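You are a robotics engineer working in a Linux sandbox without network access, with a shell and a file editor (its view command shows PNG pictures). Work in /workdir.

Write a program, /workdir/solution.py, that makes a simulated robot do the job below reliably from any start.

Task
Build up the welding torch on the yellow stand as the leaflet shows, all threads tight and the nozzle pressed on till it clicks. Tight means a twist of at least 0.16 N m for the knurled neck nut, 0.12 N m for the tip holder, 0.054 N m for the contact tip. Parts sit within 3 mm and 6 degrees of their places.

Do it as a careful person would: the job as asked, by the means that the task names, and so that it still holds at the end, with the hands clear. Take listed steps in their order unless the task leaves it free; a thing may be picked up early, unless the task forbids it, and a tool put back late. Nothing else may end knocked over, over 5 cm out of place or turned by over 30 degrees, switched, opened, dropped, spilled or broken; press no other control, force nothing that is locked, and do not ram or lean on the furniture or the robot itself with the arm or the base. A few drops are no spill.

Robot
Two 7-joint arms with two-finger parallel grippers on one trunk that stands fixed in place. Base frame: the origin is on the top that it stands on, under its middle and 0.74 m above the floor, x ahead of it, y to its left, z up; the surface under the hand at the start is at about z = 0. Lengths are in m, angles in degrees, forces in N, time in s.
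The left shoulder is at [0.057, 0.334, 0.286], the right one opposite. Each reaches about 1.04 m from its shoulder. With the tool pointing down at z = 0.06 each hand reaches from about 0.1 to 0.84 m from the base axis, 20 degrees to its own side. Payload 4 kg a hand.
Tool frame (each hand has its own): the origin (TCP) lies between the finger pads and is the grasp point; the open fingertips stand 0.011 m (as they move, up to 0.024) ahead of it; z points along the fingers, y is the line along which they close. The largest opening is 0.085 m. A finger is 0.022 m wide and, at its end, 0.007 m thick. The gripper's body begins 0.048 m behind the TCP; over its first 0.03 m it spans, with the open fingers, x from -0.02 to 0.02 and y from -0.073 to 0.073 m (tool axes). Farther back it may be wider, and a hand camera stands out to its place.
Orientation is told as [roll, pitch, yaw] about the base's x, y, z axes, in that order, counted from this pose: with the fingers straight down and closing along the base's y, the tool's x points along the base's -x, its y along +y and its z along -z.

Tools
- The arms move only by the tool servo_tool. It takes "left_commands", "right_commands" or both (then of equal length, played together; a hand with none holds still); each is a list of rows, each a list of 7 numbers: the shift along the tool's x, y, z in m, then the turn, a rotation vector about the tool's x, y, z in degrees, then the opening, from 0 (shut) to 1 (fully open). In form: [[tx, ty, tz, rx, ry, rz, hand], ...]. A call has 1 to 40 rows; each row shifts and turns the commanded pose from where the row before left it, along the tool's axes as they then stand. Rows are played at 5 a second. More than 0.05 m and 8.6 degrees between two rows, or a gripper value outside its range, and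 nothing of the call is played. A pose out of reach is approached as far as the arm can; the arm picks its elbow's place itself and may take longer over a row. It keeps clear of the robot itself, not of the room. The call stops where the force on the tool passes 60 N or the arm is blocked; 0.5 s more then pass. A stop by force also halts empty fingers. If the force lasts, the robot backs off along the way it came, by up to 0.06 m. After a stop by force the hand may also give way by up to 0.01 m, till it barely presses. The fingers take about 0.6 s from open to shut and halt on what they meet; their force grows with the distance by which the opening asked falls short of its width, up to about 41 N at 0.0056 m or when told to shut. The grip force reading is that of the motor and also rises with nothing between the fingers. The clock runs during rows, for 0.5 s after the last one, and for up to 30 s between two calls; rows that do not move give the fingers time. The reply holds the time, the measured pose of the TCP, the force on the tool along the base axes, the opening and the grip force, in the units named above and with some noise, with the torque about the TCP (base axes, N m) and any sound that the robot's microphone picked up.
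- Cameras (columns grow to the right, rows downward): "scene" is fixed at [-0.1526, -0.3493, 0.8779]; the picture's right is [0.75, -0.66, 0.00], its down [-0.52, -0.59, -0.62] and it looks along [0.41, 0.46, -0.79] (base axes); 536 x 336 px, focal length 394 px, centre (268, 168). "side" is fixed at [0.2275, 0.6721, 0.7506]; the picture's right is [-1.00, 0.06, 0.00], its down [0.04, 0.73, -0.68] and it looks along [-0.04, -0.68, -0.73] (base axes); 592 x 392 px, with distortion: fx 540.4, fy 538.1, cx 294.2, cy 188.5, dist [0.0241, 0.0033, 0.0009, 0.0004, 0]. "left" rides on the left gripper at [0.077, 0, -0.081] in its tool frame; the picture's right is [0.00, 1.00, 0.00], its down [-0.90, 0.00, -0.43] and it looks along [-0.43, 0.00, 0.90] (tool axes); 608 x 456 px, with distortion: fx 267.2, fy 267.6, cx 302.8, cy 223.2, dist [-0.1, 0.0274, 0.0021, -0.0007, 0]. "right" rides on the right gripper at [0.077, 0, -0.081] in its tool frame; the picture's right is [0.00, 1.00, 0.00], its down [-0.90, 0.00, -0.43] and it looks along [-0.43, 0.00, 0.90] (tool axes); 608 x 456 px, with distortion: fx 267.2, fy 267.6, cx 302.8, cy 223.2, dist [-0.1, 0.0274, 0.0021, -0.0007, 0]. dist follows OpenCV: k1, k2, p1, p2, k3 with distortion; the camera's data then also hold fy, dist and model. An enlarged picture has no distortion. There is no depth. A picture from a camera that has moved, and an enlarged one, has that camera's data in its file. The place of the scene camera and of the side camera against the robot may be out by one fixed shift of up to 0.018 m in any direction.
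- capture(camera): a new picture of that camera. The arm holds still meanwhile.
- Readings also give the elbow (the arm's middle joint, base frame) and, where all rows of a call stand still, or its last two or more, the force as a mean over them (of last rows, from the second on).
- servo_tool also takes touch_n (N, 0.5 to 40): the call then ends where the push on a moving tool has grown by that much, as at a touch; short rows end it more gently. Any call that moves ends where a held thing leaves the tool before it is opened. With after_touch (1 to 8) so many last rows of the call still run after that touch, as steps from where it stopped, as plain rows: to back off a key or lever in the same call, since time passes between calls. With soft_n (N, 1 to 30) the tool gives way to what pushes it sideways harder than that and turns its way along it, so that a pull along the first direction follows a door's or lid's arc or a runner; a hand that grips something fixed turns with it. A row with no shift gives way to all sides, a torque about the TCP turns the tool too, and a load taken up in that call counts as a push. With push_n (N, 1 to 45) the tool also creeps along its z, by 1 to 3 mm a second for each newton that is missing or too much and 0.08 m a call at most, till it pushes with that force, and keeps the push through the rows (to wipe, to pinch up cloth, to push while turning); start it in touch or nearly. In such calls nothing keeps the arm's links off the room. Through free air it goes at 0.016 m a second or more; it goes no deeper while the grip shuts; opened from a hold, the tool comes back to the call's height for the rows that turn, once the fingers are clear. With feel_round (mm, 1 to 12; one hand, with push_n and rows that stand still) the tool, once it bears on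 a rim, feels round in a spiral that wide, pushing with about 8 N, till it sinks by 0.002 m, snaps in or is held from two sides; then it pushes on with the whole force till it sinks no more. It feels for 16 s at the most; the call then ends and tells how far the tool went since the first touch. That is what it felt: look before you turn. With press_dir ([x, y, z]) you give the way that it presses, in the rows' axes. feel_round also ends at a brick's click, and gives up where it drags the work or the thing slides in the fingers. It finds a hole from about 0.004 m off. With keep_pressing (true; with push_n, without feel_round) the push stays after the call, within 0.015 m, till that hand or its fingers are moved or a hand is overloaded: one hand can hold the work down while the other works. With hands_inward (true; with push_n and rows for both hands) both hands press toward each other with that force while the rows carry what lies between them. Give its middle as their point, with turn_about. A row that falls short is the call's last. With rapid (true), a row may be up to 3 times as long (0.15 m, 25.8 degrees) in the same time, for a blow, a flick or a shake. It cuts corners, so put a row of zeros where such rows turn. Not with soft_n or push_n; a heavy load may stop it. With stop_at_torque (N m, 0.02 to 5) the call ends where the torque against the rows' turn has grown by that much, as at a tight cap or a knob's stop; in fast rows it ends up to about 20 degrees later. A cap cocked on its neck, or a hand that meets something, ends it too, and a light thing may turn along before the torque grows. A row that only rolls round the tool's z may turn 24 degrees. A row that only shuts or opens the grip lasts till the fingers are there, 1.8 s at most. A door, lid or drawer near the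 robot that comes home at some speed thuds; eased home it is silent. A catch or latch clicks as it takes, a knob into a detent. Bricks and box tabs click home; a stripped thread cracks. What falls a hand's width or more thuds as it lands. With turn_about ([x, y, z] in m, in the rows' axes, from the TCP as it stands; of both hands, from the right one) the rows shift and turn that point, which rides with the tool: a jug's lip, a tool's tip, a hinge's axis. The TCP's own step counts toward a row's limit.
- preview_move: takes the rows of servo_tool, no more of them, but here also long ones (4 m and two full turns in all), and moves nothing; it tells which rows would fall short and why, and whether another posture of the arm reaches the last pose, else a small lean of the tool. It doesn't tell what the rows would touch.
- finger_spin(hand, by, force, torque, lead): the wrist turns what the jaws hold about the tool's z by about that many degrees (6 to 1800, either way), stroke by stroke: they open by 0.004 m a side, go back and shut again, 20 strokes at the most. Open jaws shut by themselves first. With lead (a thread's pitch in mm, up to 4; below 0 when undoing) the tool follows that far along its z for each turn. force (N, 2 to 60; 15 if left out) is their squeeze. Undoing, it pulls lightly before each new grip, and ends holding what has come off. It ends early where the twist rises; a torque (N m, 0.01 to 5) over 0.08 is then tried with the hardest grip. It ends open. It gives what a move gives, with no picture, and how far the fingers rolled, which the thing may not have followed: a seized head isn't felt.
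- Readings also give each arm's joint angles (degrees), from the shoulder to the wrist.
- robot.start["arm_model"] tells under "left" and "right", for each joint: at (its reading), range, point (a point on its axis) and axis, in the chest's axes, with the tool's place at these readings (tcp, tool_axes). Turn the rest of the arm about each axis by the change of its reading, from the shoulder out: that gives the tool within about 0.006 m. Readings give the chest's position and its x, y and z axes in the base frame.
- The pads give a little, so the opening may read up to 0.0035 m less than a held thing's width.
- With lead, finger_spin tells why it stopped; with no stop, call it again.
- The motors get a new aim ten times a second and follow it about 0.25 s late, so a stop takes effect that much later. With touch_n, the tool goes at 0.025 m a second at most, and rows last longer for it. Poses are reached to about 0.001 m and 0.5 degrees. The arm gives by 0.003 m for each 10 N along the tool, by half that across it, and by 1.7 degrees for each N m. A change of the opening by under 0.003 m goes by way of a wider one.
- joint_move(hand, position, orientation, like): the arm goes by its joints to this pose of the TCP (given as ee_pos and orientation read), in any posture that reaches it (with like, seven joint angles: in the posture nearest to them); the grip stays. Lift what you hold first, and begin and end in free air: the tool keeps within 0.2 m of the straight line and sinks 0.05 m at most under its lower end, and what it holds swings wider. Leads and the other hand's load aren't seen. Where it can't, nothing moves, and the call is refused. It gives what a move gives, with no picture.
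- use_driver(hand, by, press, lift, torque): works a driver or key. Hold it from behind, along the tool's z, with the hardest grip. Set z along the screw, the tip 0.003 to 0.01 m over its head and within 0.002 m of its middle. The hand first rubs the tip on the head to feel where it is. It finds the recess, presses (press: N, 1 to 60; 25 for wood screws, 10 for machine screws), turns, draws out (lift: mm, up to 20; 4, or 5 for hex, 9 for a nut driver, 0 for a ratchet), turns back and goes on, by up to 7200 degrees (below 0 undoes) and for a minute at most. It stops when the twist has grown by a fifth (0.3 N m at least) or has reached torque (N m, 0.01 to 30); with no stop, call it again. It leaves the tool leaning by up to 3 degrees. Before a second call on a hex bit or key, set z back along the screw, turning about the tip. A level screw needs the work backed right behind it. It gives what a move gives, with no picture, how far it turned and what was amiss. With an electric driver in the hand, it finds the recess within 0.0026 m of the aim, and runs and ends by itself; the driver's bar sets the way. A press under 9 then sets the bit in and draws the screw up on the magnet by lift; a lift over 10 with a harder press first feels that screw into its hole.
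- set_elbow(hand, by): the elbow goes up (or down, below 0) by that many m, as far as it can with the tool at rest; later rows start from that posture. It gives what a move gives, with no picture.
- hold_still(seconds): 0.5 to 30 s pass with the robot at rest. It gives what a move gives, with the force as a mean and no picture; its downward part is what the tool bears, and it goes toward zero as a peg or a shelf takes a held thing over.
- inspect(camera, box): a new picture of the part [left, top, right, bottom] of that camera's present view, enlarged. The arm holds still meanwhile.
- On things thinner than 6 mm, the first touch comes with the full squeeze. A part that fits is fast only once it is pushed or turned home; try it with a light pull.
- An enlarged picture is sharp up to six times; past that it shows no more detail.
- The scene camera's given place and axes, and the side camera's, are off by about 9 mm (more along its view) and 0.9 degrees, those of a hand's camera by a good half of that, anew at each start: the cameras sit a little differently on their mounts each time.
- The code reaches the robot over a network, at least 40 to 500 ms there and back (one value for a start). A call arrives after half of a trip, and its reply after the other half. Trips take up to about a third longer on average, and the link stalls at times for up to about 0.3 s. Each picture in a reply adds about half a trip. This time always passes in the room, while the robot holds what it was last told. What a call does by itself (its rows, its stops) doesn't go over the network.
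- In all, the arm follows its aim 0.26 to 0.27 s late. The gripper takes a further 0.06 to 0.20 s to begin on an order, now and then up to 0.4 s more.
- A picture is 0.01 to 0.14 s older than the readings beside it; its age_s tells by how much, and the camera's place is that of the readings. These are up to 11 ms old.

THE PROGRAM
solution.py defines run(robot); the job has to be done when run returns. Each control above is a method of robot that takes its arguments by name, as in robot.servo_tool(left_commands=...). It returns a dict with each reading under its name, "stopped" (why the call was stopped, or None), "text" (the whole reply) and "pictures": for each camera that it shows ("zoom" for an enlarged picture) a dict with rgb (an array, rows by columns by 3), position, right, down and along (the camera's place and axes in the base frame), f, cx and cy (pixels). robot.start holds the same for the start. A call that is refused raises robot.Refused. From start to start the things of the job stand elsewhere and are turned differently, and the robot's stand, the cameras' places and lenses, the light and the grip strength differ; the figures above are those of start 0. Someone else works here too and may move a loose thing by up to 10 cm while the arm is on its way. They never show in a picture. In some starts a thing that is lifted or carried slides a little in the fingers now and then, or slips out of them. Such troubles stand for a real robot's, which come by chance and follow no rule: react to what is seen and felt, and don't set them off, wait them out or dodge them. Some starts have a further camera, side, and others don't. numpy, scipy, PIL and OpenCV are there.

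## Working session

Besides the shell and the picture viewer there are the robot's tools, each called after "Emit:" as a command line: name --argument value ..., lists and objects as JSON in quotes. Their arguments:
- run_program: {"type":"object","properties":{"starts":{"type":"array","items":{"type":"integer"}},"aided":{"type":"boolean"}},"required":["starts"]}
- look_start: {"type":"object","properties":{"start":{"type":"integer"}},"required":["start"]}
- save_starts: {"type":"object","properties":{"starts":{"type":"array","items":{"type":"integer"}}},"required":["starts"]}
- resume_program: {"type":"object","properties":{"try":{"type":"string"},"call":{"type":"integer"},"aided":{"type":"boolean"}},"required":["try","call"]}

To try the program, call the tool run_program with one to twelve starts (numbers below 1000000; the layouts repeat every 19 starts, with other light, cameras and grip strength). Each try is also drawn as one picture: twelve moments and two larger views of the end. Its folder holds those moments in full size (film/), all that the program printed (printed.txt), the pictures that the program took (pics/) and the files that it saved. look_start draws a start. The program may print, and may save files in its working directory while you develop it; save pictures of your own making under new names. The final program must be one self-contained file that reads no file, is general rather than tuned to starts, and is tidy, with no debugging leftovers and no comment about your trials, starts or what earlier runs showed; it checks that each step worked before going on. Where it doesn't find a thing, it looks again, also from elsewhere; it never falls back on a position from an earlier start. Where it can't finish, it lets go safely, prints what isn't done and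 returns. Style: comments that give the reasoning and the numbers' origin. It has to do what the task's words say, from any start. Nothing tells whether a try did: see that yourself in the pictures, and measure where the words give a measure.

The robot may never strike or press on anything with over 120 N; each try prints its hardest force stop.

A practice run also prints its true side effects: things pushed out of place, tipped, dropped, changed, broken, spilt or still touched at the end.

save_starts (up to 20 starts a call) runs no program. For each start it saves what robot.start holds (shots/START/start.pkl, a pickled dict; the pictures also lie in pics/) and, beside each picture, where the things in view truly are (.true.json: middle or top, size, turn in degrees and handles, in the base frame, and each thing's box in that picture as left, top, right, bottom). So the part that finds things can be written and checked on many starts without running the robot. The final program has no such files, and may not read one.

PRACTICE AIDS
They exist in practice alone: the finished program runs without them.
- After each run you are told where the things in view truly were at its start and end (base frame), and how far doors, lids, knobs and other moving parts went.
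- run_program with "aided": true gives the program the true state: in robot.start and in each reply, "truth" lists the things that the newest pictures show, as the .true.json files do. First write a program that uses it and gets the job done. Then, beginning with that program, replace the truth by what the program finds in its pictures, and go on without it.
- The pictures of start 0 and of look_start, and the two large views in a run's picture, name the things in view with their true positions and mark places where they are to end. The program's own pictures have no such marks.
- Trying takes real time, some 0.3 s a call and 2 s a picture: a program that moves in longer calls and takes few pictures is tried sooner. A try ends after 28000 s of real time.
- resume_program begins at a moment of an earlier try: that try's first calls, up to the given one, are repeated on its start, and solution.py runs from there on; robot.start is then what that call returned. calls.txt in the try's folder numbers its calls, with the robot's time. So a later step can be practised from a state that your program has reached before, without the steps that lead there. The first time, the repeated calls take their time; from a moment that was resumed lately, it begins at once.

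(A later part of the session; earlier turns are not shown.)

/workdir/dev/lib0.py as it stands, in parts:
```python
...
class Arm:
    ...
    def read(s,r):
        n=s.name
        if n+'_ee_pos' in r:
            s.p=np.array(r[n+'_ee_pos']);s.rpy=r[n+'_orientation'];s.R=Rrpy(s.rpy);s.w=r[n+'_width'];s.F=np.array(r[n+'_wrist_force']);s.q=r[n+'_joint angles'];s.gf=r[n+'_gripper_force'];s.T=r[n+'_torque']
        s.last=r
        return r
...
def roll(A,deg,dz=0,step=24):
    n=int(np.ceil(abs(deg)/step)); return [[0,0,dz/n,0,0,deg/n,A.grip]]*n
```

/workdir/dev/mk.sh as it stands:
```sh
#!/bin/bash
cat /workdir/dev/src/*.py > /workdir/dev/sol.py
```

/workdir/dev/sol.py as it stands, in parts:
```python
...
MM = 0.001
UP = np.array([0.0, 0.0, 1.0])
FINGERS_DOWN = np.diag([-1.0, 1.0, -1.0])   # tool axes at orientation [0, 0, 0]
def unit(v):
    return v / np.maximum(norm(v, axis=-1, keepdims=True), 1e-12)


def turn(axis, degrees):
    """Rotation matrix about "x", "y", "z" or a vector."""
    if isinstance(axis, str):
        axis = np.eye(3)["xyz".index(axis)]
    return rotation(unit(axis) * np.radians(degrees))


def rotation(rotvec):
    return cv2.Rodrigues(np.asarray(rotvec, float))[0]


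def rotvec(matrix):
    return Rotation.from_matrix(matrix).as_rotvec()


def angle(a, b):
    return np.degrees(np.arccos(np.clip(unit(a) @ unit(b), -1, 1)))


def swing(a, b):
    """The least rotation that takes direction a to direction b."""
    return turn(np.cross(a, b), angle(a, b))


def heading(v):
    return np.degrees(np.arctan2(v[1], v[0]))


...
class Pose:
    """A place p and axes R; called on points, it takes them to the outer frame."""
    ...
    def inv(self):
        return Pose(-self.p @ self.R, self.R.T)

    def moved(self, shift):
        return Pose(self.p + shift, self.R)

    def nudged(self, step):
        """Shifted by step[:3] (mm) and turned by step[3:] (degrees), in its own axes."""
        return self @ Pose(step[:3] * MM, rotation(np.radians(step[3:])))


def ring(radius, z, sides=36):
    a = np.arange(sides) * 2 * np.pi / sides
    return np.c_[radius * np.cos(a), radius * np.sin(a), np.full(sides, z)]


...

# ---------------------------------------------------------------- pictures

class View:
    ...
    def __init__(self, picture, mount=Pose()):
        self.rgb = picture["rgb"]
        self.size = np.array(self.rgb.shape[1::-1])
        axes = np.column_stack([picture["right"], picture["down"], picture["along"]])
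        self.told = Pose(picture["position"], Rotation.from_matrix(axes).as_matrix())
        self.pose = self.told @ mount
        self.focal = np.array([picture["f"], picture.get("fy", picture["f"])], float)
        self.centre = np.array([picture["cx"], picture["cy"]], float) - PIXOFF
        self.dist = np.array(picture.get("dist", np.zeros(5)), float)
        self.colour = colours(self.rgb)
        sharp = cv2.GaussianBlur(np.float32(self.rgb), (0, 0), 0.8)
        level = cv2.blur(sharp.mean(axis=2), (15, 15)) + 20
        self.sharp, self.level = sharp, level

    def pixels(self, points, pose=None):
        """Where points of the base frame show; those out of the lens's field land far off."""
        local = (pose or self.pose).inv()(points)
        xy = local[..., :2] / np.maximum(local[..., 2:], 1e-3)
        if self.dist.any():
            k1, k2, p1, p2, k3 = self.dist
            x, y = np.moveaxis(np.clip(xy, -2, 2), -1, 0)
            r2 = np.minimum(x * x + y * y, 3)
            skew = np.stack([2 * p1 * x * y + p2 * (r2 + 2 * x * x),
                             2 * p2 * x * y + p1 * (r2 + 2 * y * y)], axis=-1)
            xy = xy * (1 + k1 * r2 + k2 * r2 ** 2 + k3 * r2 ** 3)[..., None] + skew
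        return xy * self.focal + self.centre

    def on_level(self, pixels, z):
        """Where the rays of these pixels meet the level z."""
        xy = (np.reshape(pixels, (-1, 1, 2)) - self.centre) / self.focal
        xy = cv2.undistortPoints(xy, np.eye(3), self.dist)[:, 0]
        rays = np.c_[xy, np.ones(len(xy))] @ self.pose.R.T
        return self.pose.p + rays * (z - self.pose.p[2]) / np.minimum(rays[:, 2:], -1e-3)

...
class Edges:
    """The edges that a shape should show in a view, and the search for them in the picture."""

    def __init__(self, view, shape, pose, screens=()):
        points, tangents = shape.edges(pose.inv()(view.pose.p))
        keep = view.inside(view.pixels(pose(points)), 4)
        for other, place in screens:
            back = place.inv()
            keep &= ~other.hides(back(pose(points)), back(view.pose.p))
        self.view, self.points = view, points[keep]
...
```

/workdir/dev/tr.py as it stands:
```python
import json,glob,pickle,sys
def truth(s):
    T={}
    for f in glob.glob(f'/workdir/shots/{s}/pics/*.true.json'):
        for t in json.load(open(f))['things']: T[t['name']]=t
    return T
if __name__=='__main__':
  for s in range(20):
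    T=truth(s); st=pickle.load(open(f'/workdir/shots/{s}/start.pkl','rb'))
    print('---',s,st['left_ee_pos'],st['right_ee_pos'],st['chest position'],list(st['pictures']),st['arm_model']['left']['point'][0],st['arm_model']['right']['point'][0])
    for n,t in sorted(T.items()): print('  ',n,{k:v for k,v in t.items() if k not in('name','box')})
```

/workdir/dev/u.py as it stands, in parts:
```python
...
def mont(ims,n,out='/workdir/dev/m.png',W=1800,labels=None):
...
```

```bash
cd /workdir/dev/src; cat > 00_head.py <<'E'
"""Builds up the welding torch on the yellow stand.

The leaflet's order is: neck, knurled nut, insulator, tip holder, gas diffuser, contact tip,
nozzle. Every thing is found by its colour and measured by laying the edges of its model on
enlarged pictures; the hand cameras are first calibrated on the stand. Arm, grip and path are
chosen with a model of the robot and of all that stands round it. Each part is measured again
in the fingers, set on by touch, screwed or pressed home, and checked in a picture.

Lengths are in m, and in mm where they describe a shape; angles are in degrees.
"""

import heapq
import itertools
from dataclasses import dataclass
from functools import cache, cached_property

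import cv2
import numpy as np
from numpy.linalg import norm
from scipy.spatial import ConvexHull
from scipy.spatial.transform import Rotation


class Trouble(Exception):
    """Something did not go as it should; the message says what."""


E
python3 - <<'E'
s=open('10_geom.py').read()
s=s[:s.index('def ring(')]
s=s.replace('''    def nudged(self, step):''','''    def turned(self, axis, degrees):
        """Turned about an axis of its own."""
        return Pose(self.p, self.R @ turn(axis, degrees))

    def nudged(self, step):''')
s=s.rstrip()+'''

    def toward(self, other, share):
        """That share of the straight way to the other pose."""
        way = self.inv() @ other
        return self @ Pose(way.p * share, rotation(rotvec(way.R) * share))


def ring(radius, z, sides=36):
    a = np.arange(sides) * 2 * np.pi / sides
    return np.c_[radius * np.sin(a), radius * np.cos(a), np.full(sides, z)]


def lathe(*profile, sides=36):
    """Corners of a turned body, from (radius, height) pairs."""
    return np.vstack([ring(r, z, sides) for r, z in profile])


def oblong(half_x, half_y, z):
    return np.array([[half_x, half_y, z], [-half_x, half_y, z],
                     [-half_x, -half_y, z], [half_x, -half_y, z]], float)


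def slab(half_x, half_y, bottom, top, bevel=0):
    return np.vstack([oblong(half_x, half_y, bottom), oblong(half_x, half_y, top - bevel),
                      oblong(half_x - bevel, half_y - bevel, top)])


def prism(half_x, *outline):
    """Corners of a body with this (y, z) outline, drawn out along x."""
    return np.array([(x, y, z) for y, z in outline for x in (-half_x, half_x)], float)


def lattice(span, step, first=(1, 0, 0), second=(0, 1, 0)):
    """Offsets that cover a disc in the plane of two directions."""
    n = int(span / step)
    a, b = np.mgrid[-n:n + 1, -n:n + 1].reshape(2, -1) * step
    near = np.hypot(a, b) <= span
    return np.outer(a[near], first) + np.outer(b[near], second)


class Shape:
    """A union of convex bodies (corners in mm), and the rims of holes in their flat ends.

    One description serves for outlines, for edge fitting and for clearances.
    """

    def __init__(self, bodies, rims=(), spacing=1.0):
        self.bodies = [np.asarray(b, float) * MM for b in bodies]
        self.corners = np.vstack(self.bodies)
        self.low, self.high = self.corners.min(axis=0), self.corners.max(axis=0)
        self.box = np.array(list(itertools.product(*zip(self.low, self.high))))
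        self.middle = (self.low + self.high) / 2
        self.radius = norm(self.corners - self.middle, axis=1).max()
        self.planes, edges = [], []
        for body in self.bodies:
            hull = ConvexHull(body)
            self.planes.append(np.unique(hull.equations.round(7), axis=0))
            normals = hull.equations[:, :3]
            for face, neighbours in enumerate(hull.neighbors):
                for corner, other in enumerate(neighbours):
                    if other > face and normals[face] @ normals[other] < 0.9999:
                        a, b = body[np.delete(hull.simplices[face], corner)]
                        edges.append((a, b - a, normals[face], normals[other]))
        for rim in rims:
            rim = rim * MM
            face = UP if rim[0, 2] > 0 else -UP
            edges += [(a, b - a, face, face) for a, b in zip(rim, np.roll(rim, 1, axis=0))]
        # Points along the edges, each with its edge's direction and the two faces' normals.
        counts = [max(1, round(norm(edge[1]) / (spacing * MM))) for edge in edges]
        starts, spans, self.first, self.second = np.repeat(edges, counts, axis=0).swapaxes(0, 1)
        shares = np.concatenate([(np.arange(n) + 0.5) / n for n in counts])
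        self.points, self.tangents = starts + spans * shares[:, None], unit(spans)
        bend = np.sum(self.first * self.second, axis=1)
        self.sharp = (bend < np.cos(np.radians(31))) | (bend > 0.9999)   # creases and rims
        # A thinned set of them is enough to feel for clearance.
        cells = np.unique(np.round(self.points / (4 * MM)), axis=0, return_index=True)[1]
        self.probes = np.vstack([self.corners, self.points[cells]])

    def hides(self, points, eye):
        """Which of the points the shape hides from the eye (all in its own frame)."""
        hidden = np.zeros(len(points), bool)
        rays = eye - points
        for planes in self.planes:
            # 0.05 mm of slack keeps a body from hiding its own surface.
            height = points @ planes[:, :3].T + planes[:, 3] + 0.05 * MM
            rate = rays @ planes[:, :3].T + 1e-15
            cut = -height / rate
            enter = np.where(rate < 0, cut, 0).max(axis=1)
            leave = np.where(rate > 0, cut, 1).min(axis=1)
            hidden |= np.maximum(enter, 0) < np.minimum(leave, 1)
        return hidden

    def edges(self, eye):
        """Points and tangents of the outline and the creases that show from the eye."""
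        rays = eye - self.points
        first = np.sum(rays * self.first, axis=1) > 0
        second = np.sum(rays * self.second, axis=1) > 0
        chosen = np.flatnonzero((first != second) | (self.sharp & first))
        chosen = chosen[~self.hides(self.points[chosen], eye)]
        return self.points[chosen], self.tangents[chosen]

    def distance(self, points):
        """Distance of points from the shape; never too large, and negative inside."""
        return np.min([(points @ p[:, :3].T + p[:, 3]).max(axis=-1) for p in self.planes], axis=0)


class Solid:
    """A shape at a place."""

    def __init__(self, shape, pose=Pose()):
        self.shape, self.pose, self.back = shape, pose, pose.inv()
        box = pose(shape.box)
        self.low, self.high = box.min(axis=0), box.max(axis=0)

    def distance(self, points):
        return self.shape.distance(self.back(points))

    def gap(self, other, enough):
        """The gap between two solids, where it is less than enough."""
        if max((self.low - other.high).max(), (other.low - self.high).max()) > enough:
            return enough
        for a, b in ((self, other), (other, self)):
            points = (b.back @ a.pose)(a.shape.probes)
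            near = np.all((points > b.shape.low - enough) & (points < b.shape.high + enough), axis=1)
            if near.any():
                enough = min(enough, b.shape.distance(points[near]).min())
        return enough


'''
open('10_geom.py','w').write(s)
E
cat > 20_things.py <<'E'
# ---------------------------------------------------------------- the things on the bench
# Their sizes were measured by fitting these models to enlarged pictures.

def colour(brightness=(0, 9), greenness=(-9, 9), warmth=(-9, 9)):
    """Bounds on log brightness, log(green^2 / (red blue)) and log(red / blue)."""
    return np.array([brightness, greenness, warmth], float).T


GREEN = colour((3.6, 5.4), (0.14, 0.42), (-0.3, 0.4))
YELLOW = colour((3.9, 9), (0.55, 9), (0.9, 9))
BRASS = colour((3.3, 9), (0.38, 9), (0.55, 9))
COPPER = colour((3.2, 9), (-0.35, 0.45), (0.6, 9))
RED = colour((3.2, 9), (-9, -0.4), (0.45, 9))
WHITE = colour((4.9, 9), (-0.12, 0.13), (-0.2, 0.45))
BLACK = colour((0, 4.3), (-0.2, 0.13), (-0.3, 0.3))


def standing(period=1, step=1):
    """Upright poses, at the turns that look different."""
    return [Pose().turned("z", yaw) for yaw in range(0, period, step)]


def tipped(shape, tilt, period=360):
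    """Poses that rest on the ground at this tilt, with the middle over the origin."""
    R = turn("y", tilt)
    rest = Pose([-(R @ shape.middle)[0], 0, -(shape.corners @ R[2]).min()], R)
    return [yaw @ rest for yaw in standing(period, 10)]


@dataclass(eq=False)
class Thing:
    name: str
    shape: Shape
    colour: np.ndarray
    rests: list                 # the poses in which it is most likely to stand
    grain: float                # the step of the search for it
    pose: Pose = None           # where it is, if that is known

    @property
    def solid(self):
        return Solid(self.shape, self.pose)

    @property
    def middle(self):
        return self.pose(self.shape.middle)


@dataclass(eq=False, kw_only=True)
class Part(Thing):
    """A part of the torch. Its heights on the torch are those of its foot over the bench."""

    tilts: tuple                # the other tilts at which it can come to rest
    band: tuple                 # the stretch of its length that the pads may hold
    width: float                # its thickness there
    rim: float                  # the height at which it meets the first narrow fit
    rest: float                 # the height at which it stays on by itself
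    seat: float                 # the height at which it is home
    pitch: float = 0.0          # of its thread
    torque: float = 0.0         # what the task calls tight
    keyed: bool = False         # it fits at two turns only
    snaps: bool = False
    grain: float = 1.2 * MM

    @cached_property
    def falls(self):
        return [pose for tilt in self.tilts
                for pose in tipped(self.shape, tilt, 1 if tilt == 180 else 360)]


def make_stand():
    """Plate, block, black body, threaded socket, side pipe and bolts."""
    def level(body, x, z):
        return body[:, [0, 2, 1]] + (x, 0, z)

    bodies = [slab(60, 45, 0, 9.6), slab(30, 26, 9.6, 45.3),
              lathe((19, 45.3), (19, 77.5), (15.5, 80.6)),
              lathe((11.7, 80.6), (11.7, 96.2), (11.3, 97)),
              level(lathe((8.6, 26), (8.6, 51.5)), 0, 27)]
    bodies += [lathe((5.8, 9.6), (5.8, 13.5), sides=6) + at for at in oblong(48, 33, 0)]
    bodies += [level(lathe((4.6, -26), (4.6, -29.5), sides=6), x, 17) for x in (-21, 21)]
    return Thing("stand", Shape(bodies, [oblong(6.6, 4.6, 97)], 2), YELLOW, standing(360, 6), 4 * MM)


def make_block():
    """The nylon block in which the neck waits."""
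    return Thing("nylon block", Shape([slab(60, 30, 0, 24)], spacing=2), WHITE,
                 standing(180, 6), 4 * MM)


def make_leaflet():
    """A sloping board on a strut; its y axis points away from the reader."""
    wedge = prism(210, (-96, 0), (40, 265), (96, 0))
    return Thing("leaflet", Shape([wedge], spacing=8), WHITE, standing(360, 5), 12 * MM)


def make_parts():
    """The parts, in the leaflet's order."""
    neck = Shape([slab(6, 4, 0, 14), lathe((11, 14), (11, 18)), lathe((8.5, 18), (8.5, 89)),
                  lathe((5.5, 89), (5.5, 102)), lathe((3.9, 102), (3.9, 109), (3, 110))])
    nut = Shape([lathe((18.7, 0), (18.7, 14)), lathe((16.6, 14), (16.6, 18.3), (15.8, 19))],
                [ring(9.7, 19), ring(12.3, 0)])
    insulator = Shape([lathe((13.5, 0), (13.5, 2.5)), lathe((10.5, 2.5), (10.5, 13.2), (9.8, 14))],
                      [ring(6.5, 14), ring(6.5, 0)])
    holder = Shape([lathe((9.2, 0), (9.2, 11.7), sides=6), lathe((6, 11.7), (6, 27.3), (5.3, 28))],
                   [ring(3.4, 28), ring(4.4, 0)])
    diffuser = Shape([lathe((9.5, 0), (9.5, 13.3), (8.9, 14))], [ring(6.9, 14), ring(6.9, 0)])
    tip = Shape([lathe((2.9, 0), (2.9, 6)), lathe((5, 6), (5, 25), (3.5, 31.4), (2.8, 32))])
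    nozzle = Shape([lathe((13.3, 0), (13.3, 45), (10.2, 67))], [ring(8.1, 67), ring(10.8, 0)])
    return [
        Part("torch neck", neck, BRASS, [], tilts=(92,), band=(0.022, 0.087), width=0.017,
             rim=0.097, rest=0.083, seat=0.083, keyed=True, grain=2 * MM),
        Part("knurled neck nut", nut, BLACK, standing(), tilts=(90, 180), band=(0.002, 0.014),
             width=0.037, rim=0.158, rest=0.0925, seat=0.088, pitch=0.0015, torque=0.16),
        Part("insulator", insulator, RED, standing(), tilts=(106, 180), band=(0.004, 0.013),
             width=0.021, rim=0.193, rest=0.172, seat=0.172),
        Part("tip holder", holder, BRASS, standing(60, 15), tilts=(90, 180), band=(0.002, 0.012),
             width=0.017, rim=0.193, rest=0.191, seat=0.186, pitch=0.00125, torque=0.12),
        Part("gas diffuser", diffuser, WHITE, standing(), tilts=(90,), band=(0.002, 0.013),
             width=0.019, rim=0.214, rest=0.198, seat=0.198),
        Part("contact tip", tip, COPPER, standing(), tilts=(90,), band=(0.008, 0.025),
             width=0.010, rim=0.214, rest=0.212, seat=0.208, pitch=0.001, torque=0.054),
        Part("gas nozzle", nozzle, COPPER, standing(), tilts=(90, 180), band=(0.004, 0.045),
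             width=0.026, rim=0.212, rest=0.181, seat=0.175, snaps=True),
    ]


E
cat > 30_view.py <<'E'
# ---------------------------------------------------------------- pictures

CLEAR_EDGE = 0.05   # relative change a pixel; the bench's mottling and the grain stay near 0.01
DIRECTIONS = 8      # edge directions that the coarse search tells apart


class Camera:
    """A camera; mount is its true pose in the axes that the robot tells for it."""

    def __init__(self, robot, name):
        self.robot, self.name, self.mount = robot, name, Pose()
        self.first = View(robot.start["pictures"][name], self)

    def told(self):
        """Its present pose, as the robot tells it."""
        return self.first.told

    def window(self, point, span):
        """The box that shows span to all sides of the point, or None if that is out of view."""
        pose, size = self.told() @ self.mount, self.first.size
        centre = self.first.pixels(point, pose)
        if not self.first.inside(centre, 8):
            return None
        # An enlargement is sharp up to six times.
        share = 2 * span * self.first.focal[1] / ((point - pose.p) @ pose.axis) / size[1]
        half = size / 2 * np.clip(share, 1 / 6, 1)
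        centre = np.clip(centre, half, size - half)
        return [round(v) for v in (*(centre - half), *(centre + half))]

    def capture(self):
        return View(self.robot.capture(camera=self.name)["pictures"][self.name], self)

    def zoom(self, box):
        return View(self.robot.inspect(camera=self.name, box=box)["pictures"]["zoom"], self)


class View:
    """A picture, its camera, and the solids (screens) that may hide things in it."""

    def __init__(self, picture, camera):
        self.rgb, self.camera, self.screens = picture["rgb"], camera, []
        self.size = np.array(self.rgb.shape[1::-1])
        axes = np.column_stack([picture["right"], picture["down"], picture["along"]])
        self.told = Pose(picture["position"], Rotation.from_matrix(axes).as_matrix())
        self.focal = np.array([picture["f"], picture.get("fy", picture["f"])], float)
        self.centre = np.array([picture["cx"], picture["cy"]]) - 0.5   # from corners to indices
        self.dist = np.array(picture.get("dist", np.zeros(5)), float)
        smooth = cv2.GaussianBlur(np.float32(self.rgb), (0, 0), 0.8)
        red, green, blue = cv2.split(np.log(smooth + 8))   # 8 keeps the grain in the dark small
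        self.colours = cv2.merge([(red + green) / 2, 2 * green - red - blue, red - blue])
        # For edges a change of hue counts three times, since shade and gleam have little of it.
        grey = smooth.mean(axis=2)
        self.vivid = 3 * smooth - 2 * grey[..., None]
        self.level = np.sqrt(3) * (cv2.blur(grey, (15, 15)) + 20)

    @property
    def pose(self):
        return self.told @ self.camera.mount

    def pixels(self, points, pose=None):
        """Where points of the base frame show; those out of the lens's field land far off."""
        local = (pose or self.pose).inv()(points)
        xy = local[..., :2] / np.maximum(local[..., 2:], 1e-3)
        if self.dist.any():
            k1, k2, p1, p2, k3 = self.dist
            x, y = np.moveaxis(np.clip(xy, -2, 2), -1, 0)
            r2 = np.minimum(x * x + y * y, 3)
            skew = np.stack([2 * p1 * x * y + p2 * (r2 + 2 * x * x),
                             2 * p2 * x * y + p1 * (r2 + 2 * y * y)], axis=-1)
            xy = xy * (1 + k1 * r2 + k2 * r2 ** 2 + k3 * r2 ** 3)[..., None] + skew
        return xy * self.focal + self.centre

    def on_level(self, pixels, z):
        """Where the rays of these pixels meet the level z."""
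        xy = (np.reshape(pixels, (-1, 1, 2)) - self.centre) / self.focal
        xy = cv2.undistortPoints(xy, np.eye(3), self.dist)[:, 0]
        rays = np.c_[xy, np.ones(len(xy))] @ self.pose.R.T
        return self.pose.p + rays * (z - self.pose.p[2]) / np.minimum(rays[:, 2:], -1e-3)

    def inside(self, pixels, border):
        return np.all((pixels >= border) & (pixels < self.size - 1 - border), axis=-1)

    def shows(self, points):
        """Which of the points are in the picture and behind no screen."""
        shown = self.inside(self.pixels(points), 4)
        for screen in self.screens:
            shown &= ~screen.shape.hides(screen.back(points), screen.back(self.pose.p))
        return shown

    def scale(self, point):
        """Pixels to the metre at this point."""
        return self.focal[0] / max((point - self.pose.p) @ self.pose.axis, 0.01)

    def coloured(self, bounds):
        return cv2.inRange(self.colours, *bounds) > 0

    def outline(self, solids):
        """The mask of the pixels that the solids cover."""
        mask = np.zeros(self.rgb.shape[:2], np.uint8)
        for solid in solids:
            for body in solid.shape.bodies:
                corners = solid.pose(body)
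                corners = corners[(corners - self.pose.p) @ self.pose.axis > 0.01]
                if len(corners):
                    corners = np.int32(np.clip(self.pixels(corners), -5000, 5000) * 8)
                    cv2.fillConvexPoly(mask, cv2.convexHull(corners), 1, shift=3)
        return mask > 0

    def patches(self, thing):
        """Places where a patch of the thing's colour shows, the best in size first."""
        hidden = cv2.dilate(np.uint8(self.outline(self.screens)), np.ones((5, 5))) > 0
        mask = np.uint8(self.coloured(thing.colour) & ~hidden)
        count, _, stats, centres = cv2.connectedComponentsWithStats(mask)
        if count < 2:
            return []
        spots = self.on_level(centres[1:], thing.shape.middle[2])
        areas = stats[1:, cv2.CC_STAT_AREA] / np.array([self.scale(s) for s in spots]) ** 2
        # Seen whole, a thing covers about the square of its radius; much of it may be hidden.
        excess = np.log(areas / thing.shape.radius ** 2)
        return [spots[i] for i in np.argsort(np.abs(excess)) if -3.5 < excess[i] < 1.8]

    def edge_maps(self, shrink):
        """For each direction, how clearly such an edge runs near each pixel of a smaller copy."""
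        vivid, level = (cv2.resize(image, None, fx=shrink, fy=shrink, interpolation=cv2.INTER_AREA)
                        for image in (self.vivid, self.level))
        dx, dy = (cv2.Sobel(vivid, -1, *order) / (8 * level[..., None]) for order in ((1, 0), (0, 1)))
        whole = np.sum(dx * dx + dy * dy, axis=2) + 1e-9
        maps = []
        for a in np.arange(DIRECTIONS) * np.pi / DIRECTIONS:
            across = np.sum((dx * np.cos(a) + dy * np.sin(a)) ** 2, axis=2)
            clear = np.tanh(np.sqrt(across) / CLEAR_EDGE) ** 2 * (across / whole) ** 3
            maps.append(np.float32(clear))
        return maps


def sample(image, pixels):
    u, v = np.moveaxis(np.float32(pixels), -1, 0)
    return cv2.remap(image, u, v, cv2.INTER_LINEAR, borderMode=cv2.BORDER_REPLICATE)


class Edges:
    """The edges that a shape should show in a view, and the search for them in the picture."""

    def __init__(self, view, shape, pose, screened=True):
        points, tangents = shape.edges(pose.inv()(view.pose.p))
        keep = view.shows(pose(points)) if screened else np.ones(len(points), bool)
        self.view, self.points, self.share = view, points[keep], keep.mean()
        self.at = view.pixels(pose(self.points))
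        along = unit(view.pixels(pose(self.points + tangents[keep] * 0.1 * MM)) - self.at)
        self.normals = along[:, ::-1] * [1, -1]

    def match(self, reach):
        """Finds for each point the likeliest true edge within reach (pixels), and its merit."""
        offsets = np.arange(-reach - 0.5, reach + 0.75, 0.5)
        step = self.normals[:, None]
        at = self.at[:, None] + offsets[:, None] * step
        change = sample(self.view.vivid, at + step) - sample(self.view.vivid, at - step)
        strength = norm(change, axis=-1) / (2 * sample(self.view.level, at))
        before, here, after = strength[:, :-2], strength[:, 1:-1], strength[:, 2:]
        offsets = offsets[1:-1]
        merit = np.tanh(2 * here / CLEAR_EDGE) ** 2 * ((here >= before) & (here > after))
        best = np.arange(len(at)), (merit * np.exp(-(offsets / reach) ** 2)).argmax(axis=1)
        bulge = np.maximum(2 * here[best] - before[best] - after[best], 1e-6)
        peak = offsets[best[1]] + np.clip(0.25 * (after[best] - before[best]) / bulge, -0.25, 0.25)
        self.found, self.merit = self.at + peak[:, None] * self.normals, merit[best]
        self.reach = reach

    def misses(self, pose, mount):
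        """How far (pixels) each point lies from its true edge, with shape and camera so placed."""
        at = self.view.pixels(pose(self.points), self.view.told @ mount)
        return np.sum((at - self.found) * self.normals, axis=1)


def sweep(view, thing, poses, offsets):
    """Tries each pose at each offset; gives the poses at their best offsets, best first."""
    centre = offsets.mean(axis=0)
    shrink = min(1, 1 / (thing.grain * view.scale(poses[0](thing.shape.middle) + centre)))
    maps = view.edge_maps(shrink)
    ranked = []
    for pose in poses:
        edges = Edges(view, thing.shape, pose.moved(centre), screened=False)
        some = slice(None, None, max(1, len(edges.points) // 80))
        ways = np.round(np.arctan2(*edges.normals[some].T[::-1]) / np.pi * DIRECTIONS) % DIRECTIONS
        at = view.pixels(pose(edges.points[some])[:, None] + offsets)
        inside, at = view.inside(at, 0), (at + 0.5) * shrink - 0.5
        score = sum((sample(maps[int(way)], at[ways == way]) * inside[ways == way]).sum(axis=0)
                    for way in np.unique(ways)) / len(ways)
        ranked.append((score.max(), pose.moved(offsets[score.argmax()])))
    return [pose for _, pose in sorted(ranked, key=lambda entry: -entry[0])]


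# How far a fit may be expected to shift (mm) and turn a thing along and about x, y and z.
ON_THE_GROUND = (10, 10, 0, 0, 0, 20)
MOUNT_PLAY = (4, 4, 4, 0.6, 0.6, 0.6)   # as the robot's description gives it


@dataclass
class Fit:
    pose: Pose
    support: float = 0.0    # the share of the edges in view that the pictures bear out
    share: float = 0.0      # the share of the edges that are in view


def fit(views, thing, pose, play=ON_THE_GROUND, axes=np.eye(3), cameras=(), reach=2):
    """Lays the thing's edges on those of the pictures, searching within reach grains at first.

    The thing moves about its middle, along the given axes; the cameras move on their mounts.
    """
    frame = Pose(pose(thing.shape.middle), axes)
    inner = frame.inv() @ pose
    mounts = {camera: camera.mount for camera in cameras}
    plays = np.array([play] + [MOUNT_PLAY] * len(cameras), float)
    state = np.zeros(plays.size)

    def placed(state):
        steps = state.reshape(-1, 6) * plays
        for camera, step in zip(cameras, steps[1:]):
            camera.mount = mounts[camera].nudged(step)
        return frame.nudged(steps[0]) @ inner

    def misses(state):
        pose = placed(state)
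        return np.concatenate([e.misses(pose, e.view.camera.mount) / e.reach for e in seen])

    for width in np.geomspace(reach * thing.grain, 0.25 * MM, 6):
        seen = [e for e in (Edges(view, thing.shape, pose) for view in views) if len(e.points)]
        if not seen:
            return Fit(pose)
        for edges in seen:
            edges.match(max(1.5, width * edges.view.scale(frame.p)))
        merit = np.concatenate([edges.merit for edges in seen])
        miss = misses(state)
        slopes = np.column_stack([(misses(state + 1e-4 * d) - miss) / 1e-4 for d in np.eye(len(state))])
        for _ in range(4):
            # Least squares in which a point counts the less, the farther it lies off.
            weighted = slopes.T * (4 * merit / (1 + (3 * miss) ** 2))
            step = np.linalg.solve(weighted @ slopes + np.eye(len(state)), weighted @ miss + state)
            state, miss = state - step, miss - slopes @ step
        pose = placed(state)
    return Fit(pose, np.mean(merit * np.exp(-miss ** 2)), np.mean([edges.share for edges in seen]))


E
cat > 40_body.py <<'E'
# ---------------------------------------------------------------- the robot's body
# Links are those of robot.start["arm_model"]; outlines were measured in pictures of the robot.

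UPPER_ARM, FOREARM, HAND = 0.4208, 0.3143, 0.3096
SHOULDERS = {"left": np.array([0.06, 0.33, 0.2858]), "right": np.array([0.06, -0.33, 0.2858])}

# A posture has the elbow straight up, which leaves six angles: azimuth, shoulder, elbow,
# forearm roll, wrist and hand roll. These bounds keep clear of the joints' ends and of the
# stretched elbow and wrist, where the robot would swing its elbow aside.
LOWEST = np.array([-140, -45, 22, -140, 14, -155])
HIGHEST = np.array([140, 110, 140, 140, 111, 155])

UPPER_ARM_SHAPE = Shape([lathe((62, -50), (62, 470), sides=12)], spacing=25)
FOREARM_SHAPE = Shape([lathe((58, -45), (50, 355), sides=12)], spacing=25)
WRIST_SHAPE = Shape([lathe((39, -105), (39, -240), sides=12), lathe((39, -240), (52, -345), sides=12),
                     slab(12, 18, -126, -84) + (-44, 0, 0),      # cable box
                     slab(24, 46, -174, -143) + (56, 0, 0)],     # the arm's own sensor head
                    spacing=10)
CAMERA_SHAPE = Shape([np.vstack([slab(19, 22, -112, -73) + (81, 0, 0), slab(2, 15, -135, -110) + (38, 0, 0)])],
                     spacing=10)
ARM_BASE_SHAPE = Shape([lathe((56, 0), (56, 240), sides=12), lathe((66, 225), (66, 340), sides=12)], spacing=15)
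POLE = Solid(Shape([lathe((52, 0), (52, 40), (40, 85), sides=12), slab(92, 30, 80, 112) + (-22, 0, 0),
                    np.vstack([ring(24, 110, 12), ring(30, 1100, 12) + (-260, 0, 0)])], spacing=15))


def fingertips(opening):
    """How far the fingertips stand ahead of the TCP; they swing on links of 57 mm."""
    return np.sqrt(0.0571 ** 2 - (opening / 2 - 0.0049) ** 2) - 0.0325


@cache
def gripper(opening_mm):
    """The shapes of the fingers and of their links with the palm, in the tool frame."""
    y, z = opening_mm / 2, fingertips(opening_mm * MM) / MM
    fingers = [prism(11, (y, z), (y + 7, z), (y + 7, z - 38), (y, z - 38)),
               prism(7.5, (y + 7, z - 6), (y + 13.5, z - 7), (y + 13.5, z - 38), (y + 7, z - 38))]
    links = [prism(14, (y + 2, z - 38), (y + 15, z - 38), (y + 32, z - 47), (73, -80), (70, -92), (8, -90)),
             prism(20, (y + 2, z - 60), (y + 15, z - 60), (21, -87), (8, -87))]
    palm = prism(14, (-18, -49), (18, -49), (44, -87), (38, -105), (-38, -105), (-44, -87))
    fingers, links = ([body * (1, side, 1) for body in bodies for side in (1, -1)]
                      for bodies in (fingers, links))
    return Shape(fingers, spacing=3), Shape(links + [palm], spacing=6)


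def forward(shoulder, posture):
    """The elbow's place and the tool's pose in a posture."""
    upper = Pose(shoulder).turned("z", posture[0]).turned("y", posture[1])
    fore = Pose(upper(UP * UPPER_ARM), upper.R).turned("y", posture[2])
    hand = Pose(fore(UP * FOREARM), fore.R).turned("z", posture[3]).turned("y", posture[4])
    return fore.p, Pose(hand(UP * HAND), hand.R).turned("z", posture[5] + 180)


def inverse(shoulder, tool):
    """The posture that puts the tool there (bounds aside), or None if it is too far."""
    wrist = tool(-UP * HAND) - shoulder
    bend = (wrist @ wrist - UPPER_ARM ** 2 - FOREARM ** 2) / (2 * UPPER_ARM * FOREARM)
    if abs(bend) >= 1:
        return None
    elbow = np.arccos(bend)
    raised = np.arctan2(FOREARM * np.sin(elbow), UPPER_ARM + FOREARM * bend)
    arm = [heading(wrist), angle(UP, wrist) - np.degrees(raised), np.degrees(elbow)]
    R = (turn("z", arm[0]) @ turn("y", arm[1] + arm[2])).T @ tool.R
    return np.array(arm + [heading(R[:, 2]), angle(UP, R[:, 2]), heading(R[2] * (1, -1, 0))])


def link(shape, start, end):
    return Solid(shape, Pose(start, swing(UP, end - start)))


def limbs(shoulder, elbow, tool, opening):
    """The solids of an arm: fingers, links, wrist, camera, forearm and upper arm."""
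    shapes = (*gripper(round(opening / MM)), WRIST_SHAPE, CAMERA_SHAPE)
    return [Solid(shape, tool) for shape in shapes] + [
        link(FOREARM_SHAPE, elbow, tool(-UP * HAND)), link(UPPER_ARM_SHAPE, shoulder, elbow)]


E
cd ..; ./mk.sh; cat > v1.py <<'E'
from u import *
from sol import *
from tr import truth
class FR:
    def __init__(s,st): s.start=st
def robot_solids(st,own=None):
    out=[POLE]
    for n in ('left','right'):
        T=Pose(st[n+'_ee_pos'],Rotation.from_euler('xyz',st[n+'_orientation'],degrees=True).as_matrix()@FINGERS_DOWN)
        l=limbs(SHOULDERS[n],np.array(st[n+'_elbow']),T,st[n+'_width'])
        out+=[Solid(ARM_BASE_SHAPE,Pose(SHOULDERS[n]*(1,1,0)))]+[x for x in l if not(n==own and x.shape is CAMERA_SHAPE)]
    return out
def draw(v,solids,im=None,col=(0,255,255)):
    im=v.rgb.copy() if im is None else im
    for s in solids:
        c,_=cv2.findContours(np.uint8(v.outline([s])),cv2.RETR_LIST,cv2.CHAIN_APPROX_NONE); cv2.drawContours(im,c,-1,col,1)
    return im
if __name__=='__main__':
    q=np.array([20,30,70,25,60,-40.]); print(inverse(SHOULDERS['left'],forward(SHOULDERS['left'],q)[1]))
    ims=[]
    for s,c in ((1,'scene'),(7,'scene'),(9,'scene'),(2,'scene')):
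        st=pickle.load(open(f'/workdir/shots/{s}/start.pkl','rb')); v=Camera(FR(st),c).first
        ims.append(cv2.resize(draw(v,robot_solids(st),np.uint8(255*(v.rgb/255.)**0.6)),None,fx=1.7,fy=1.7))
    mont(ims,2)
E
python3 v1.py; python3 --version
```

```text
[ 20.  30.  70.  25.  60. -40.]
Python 3.13.15
```

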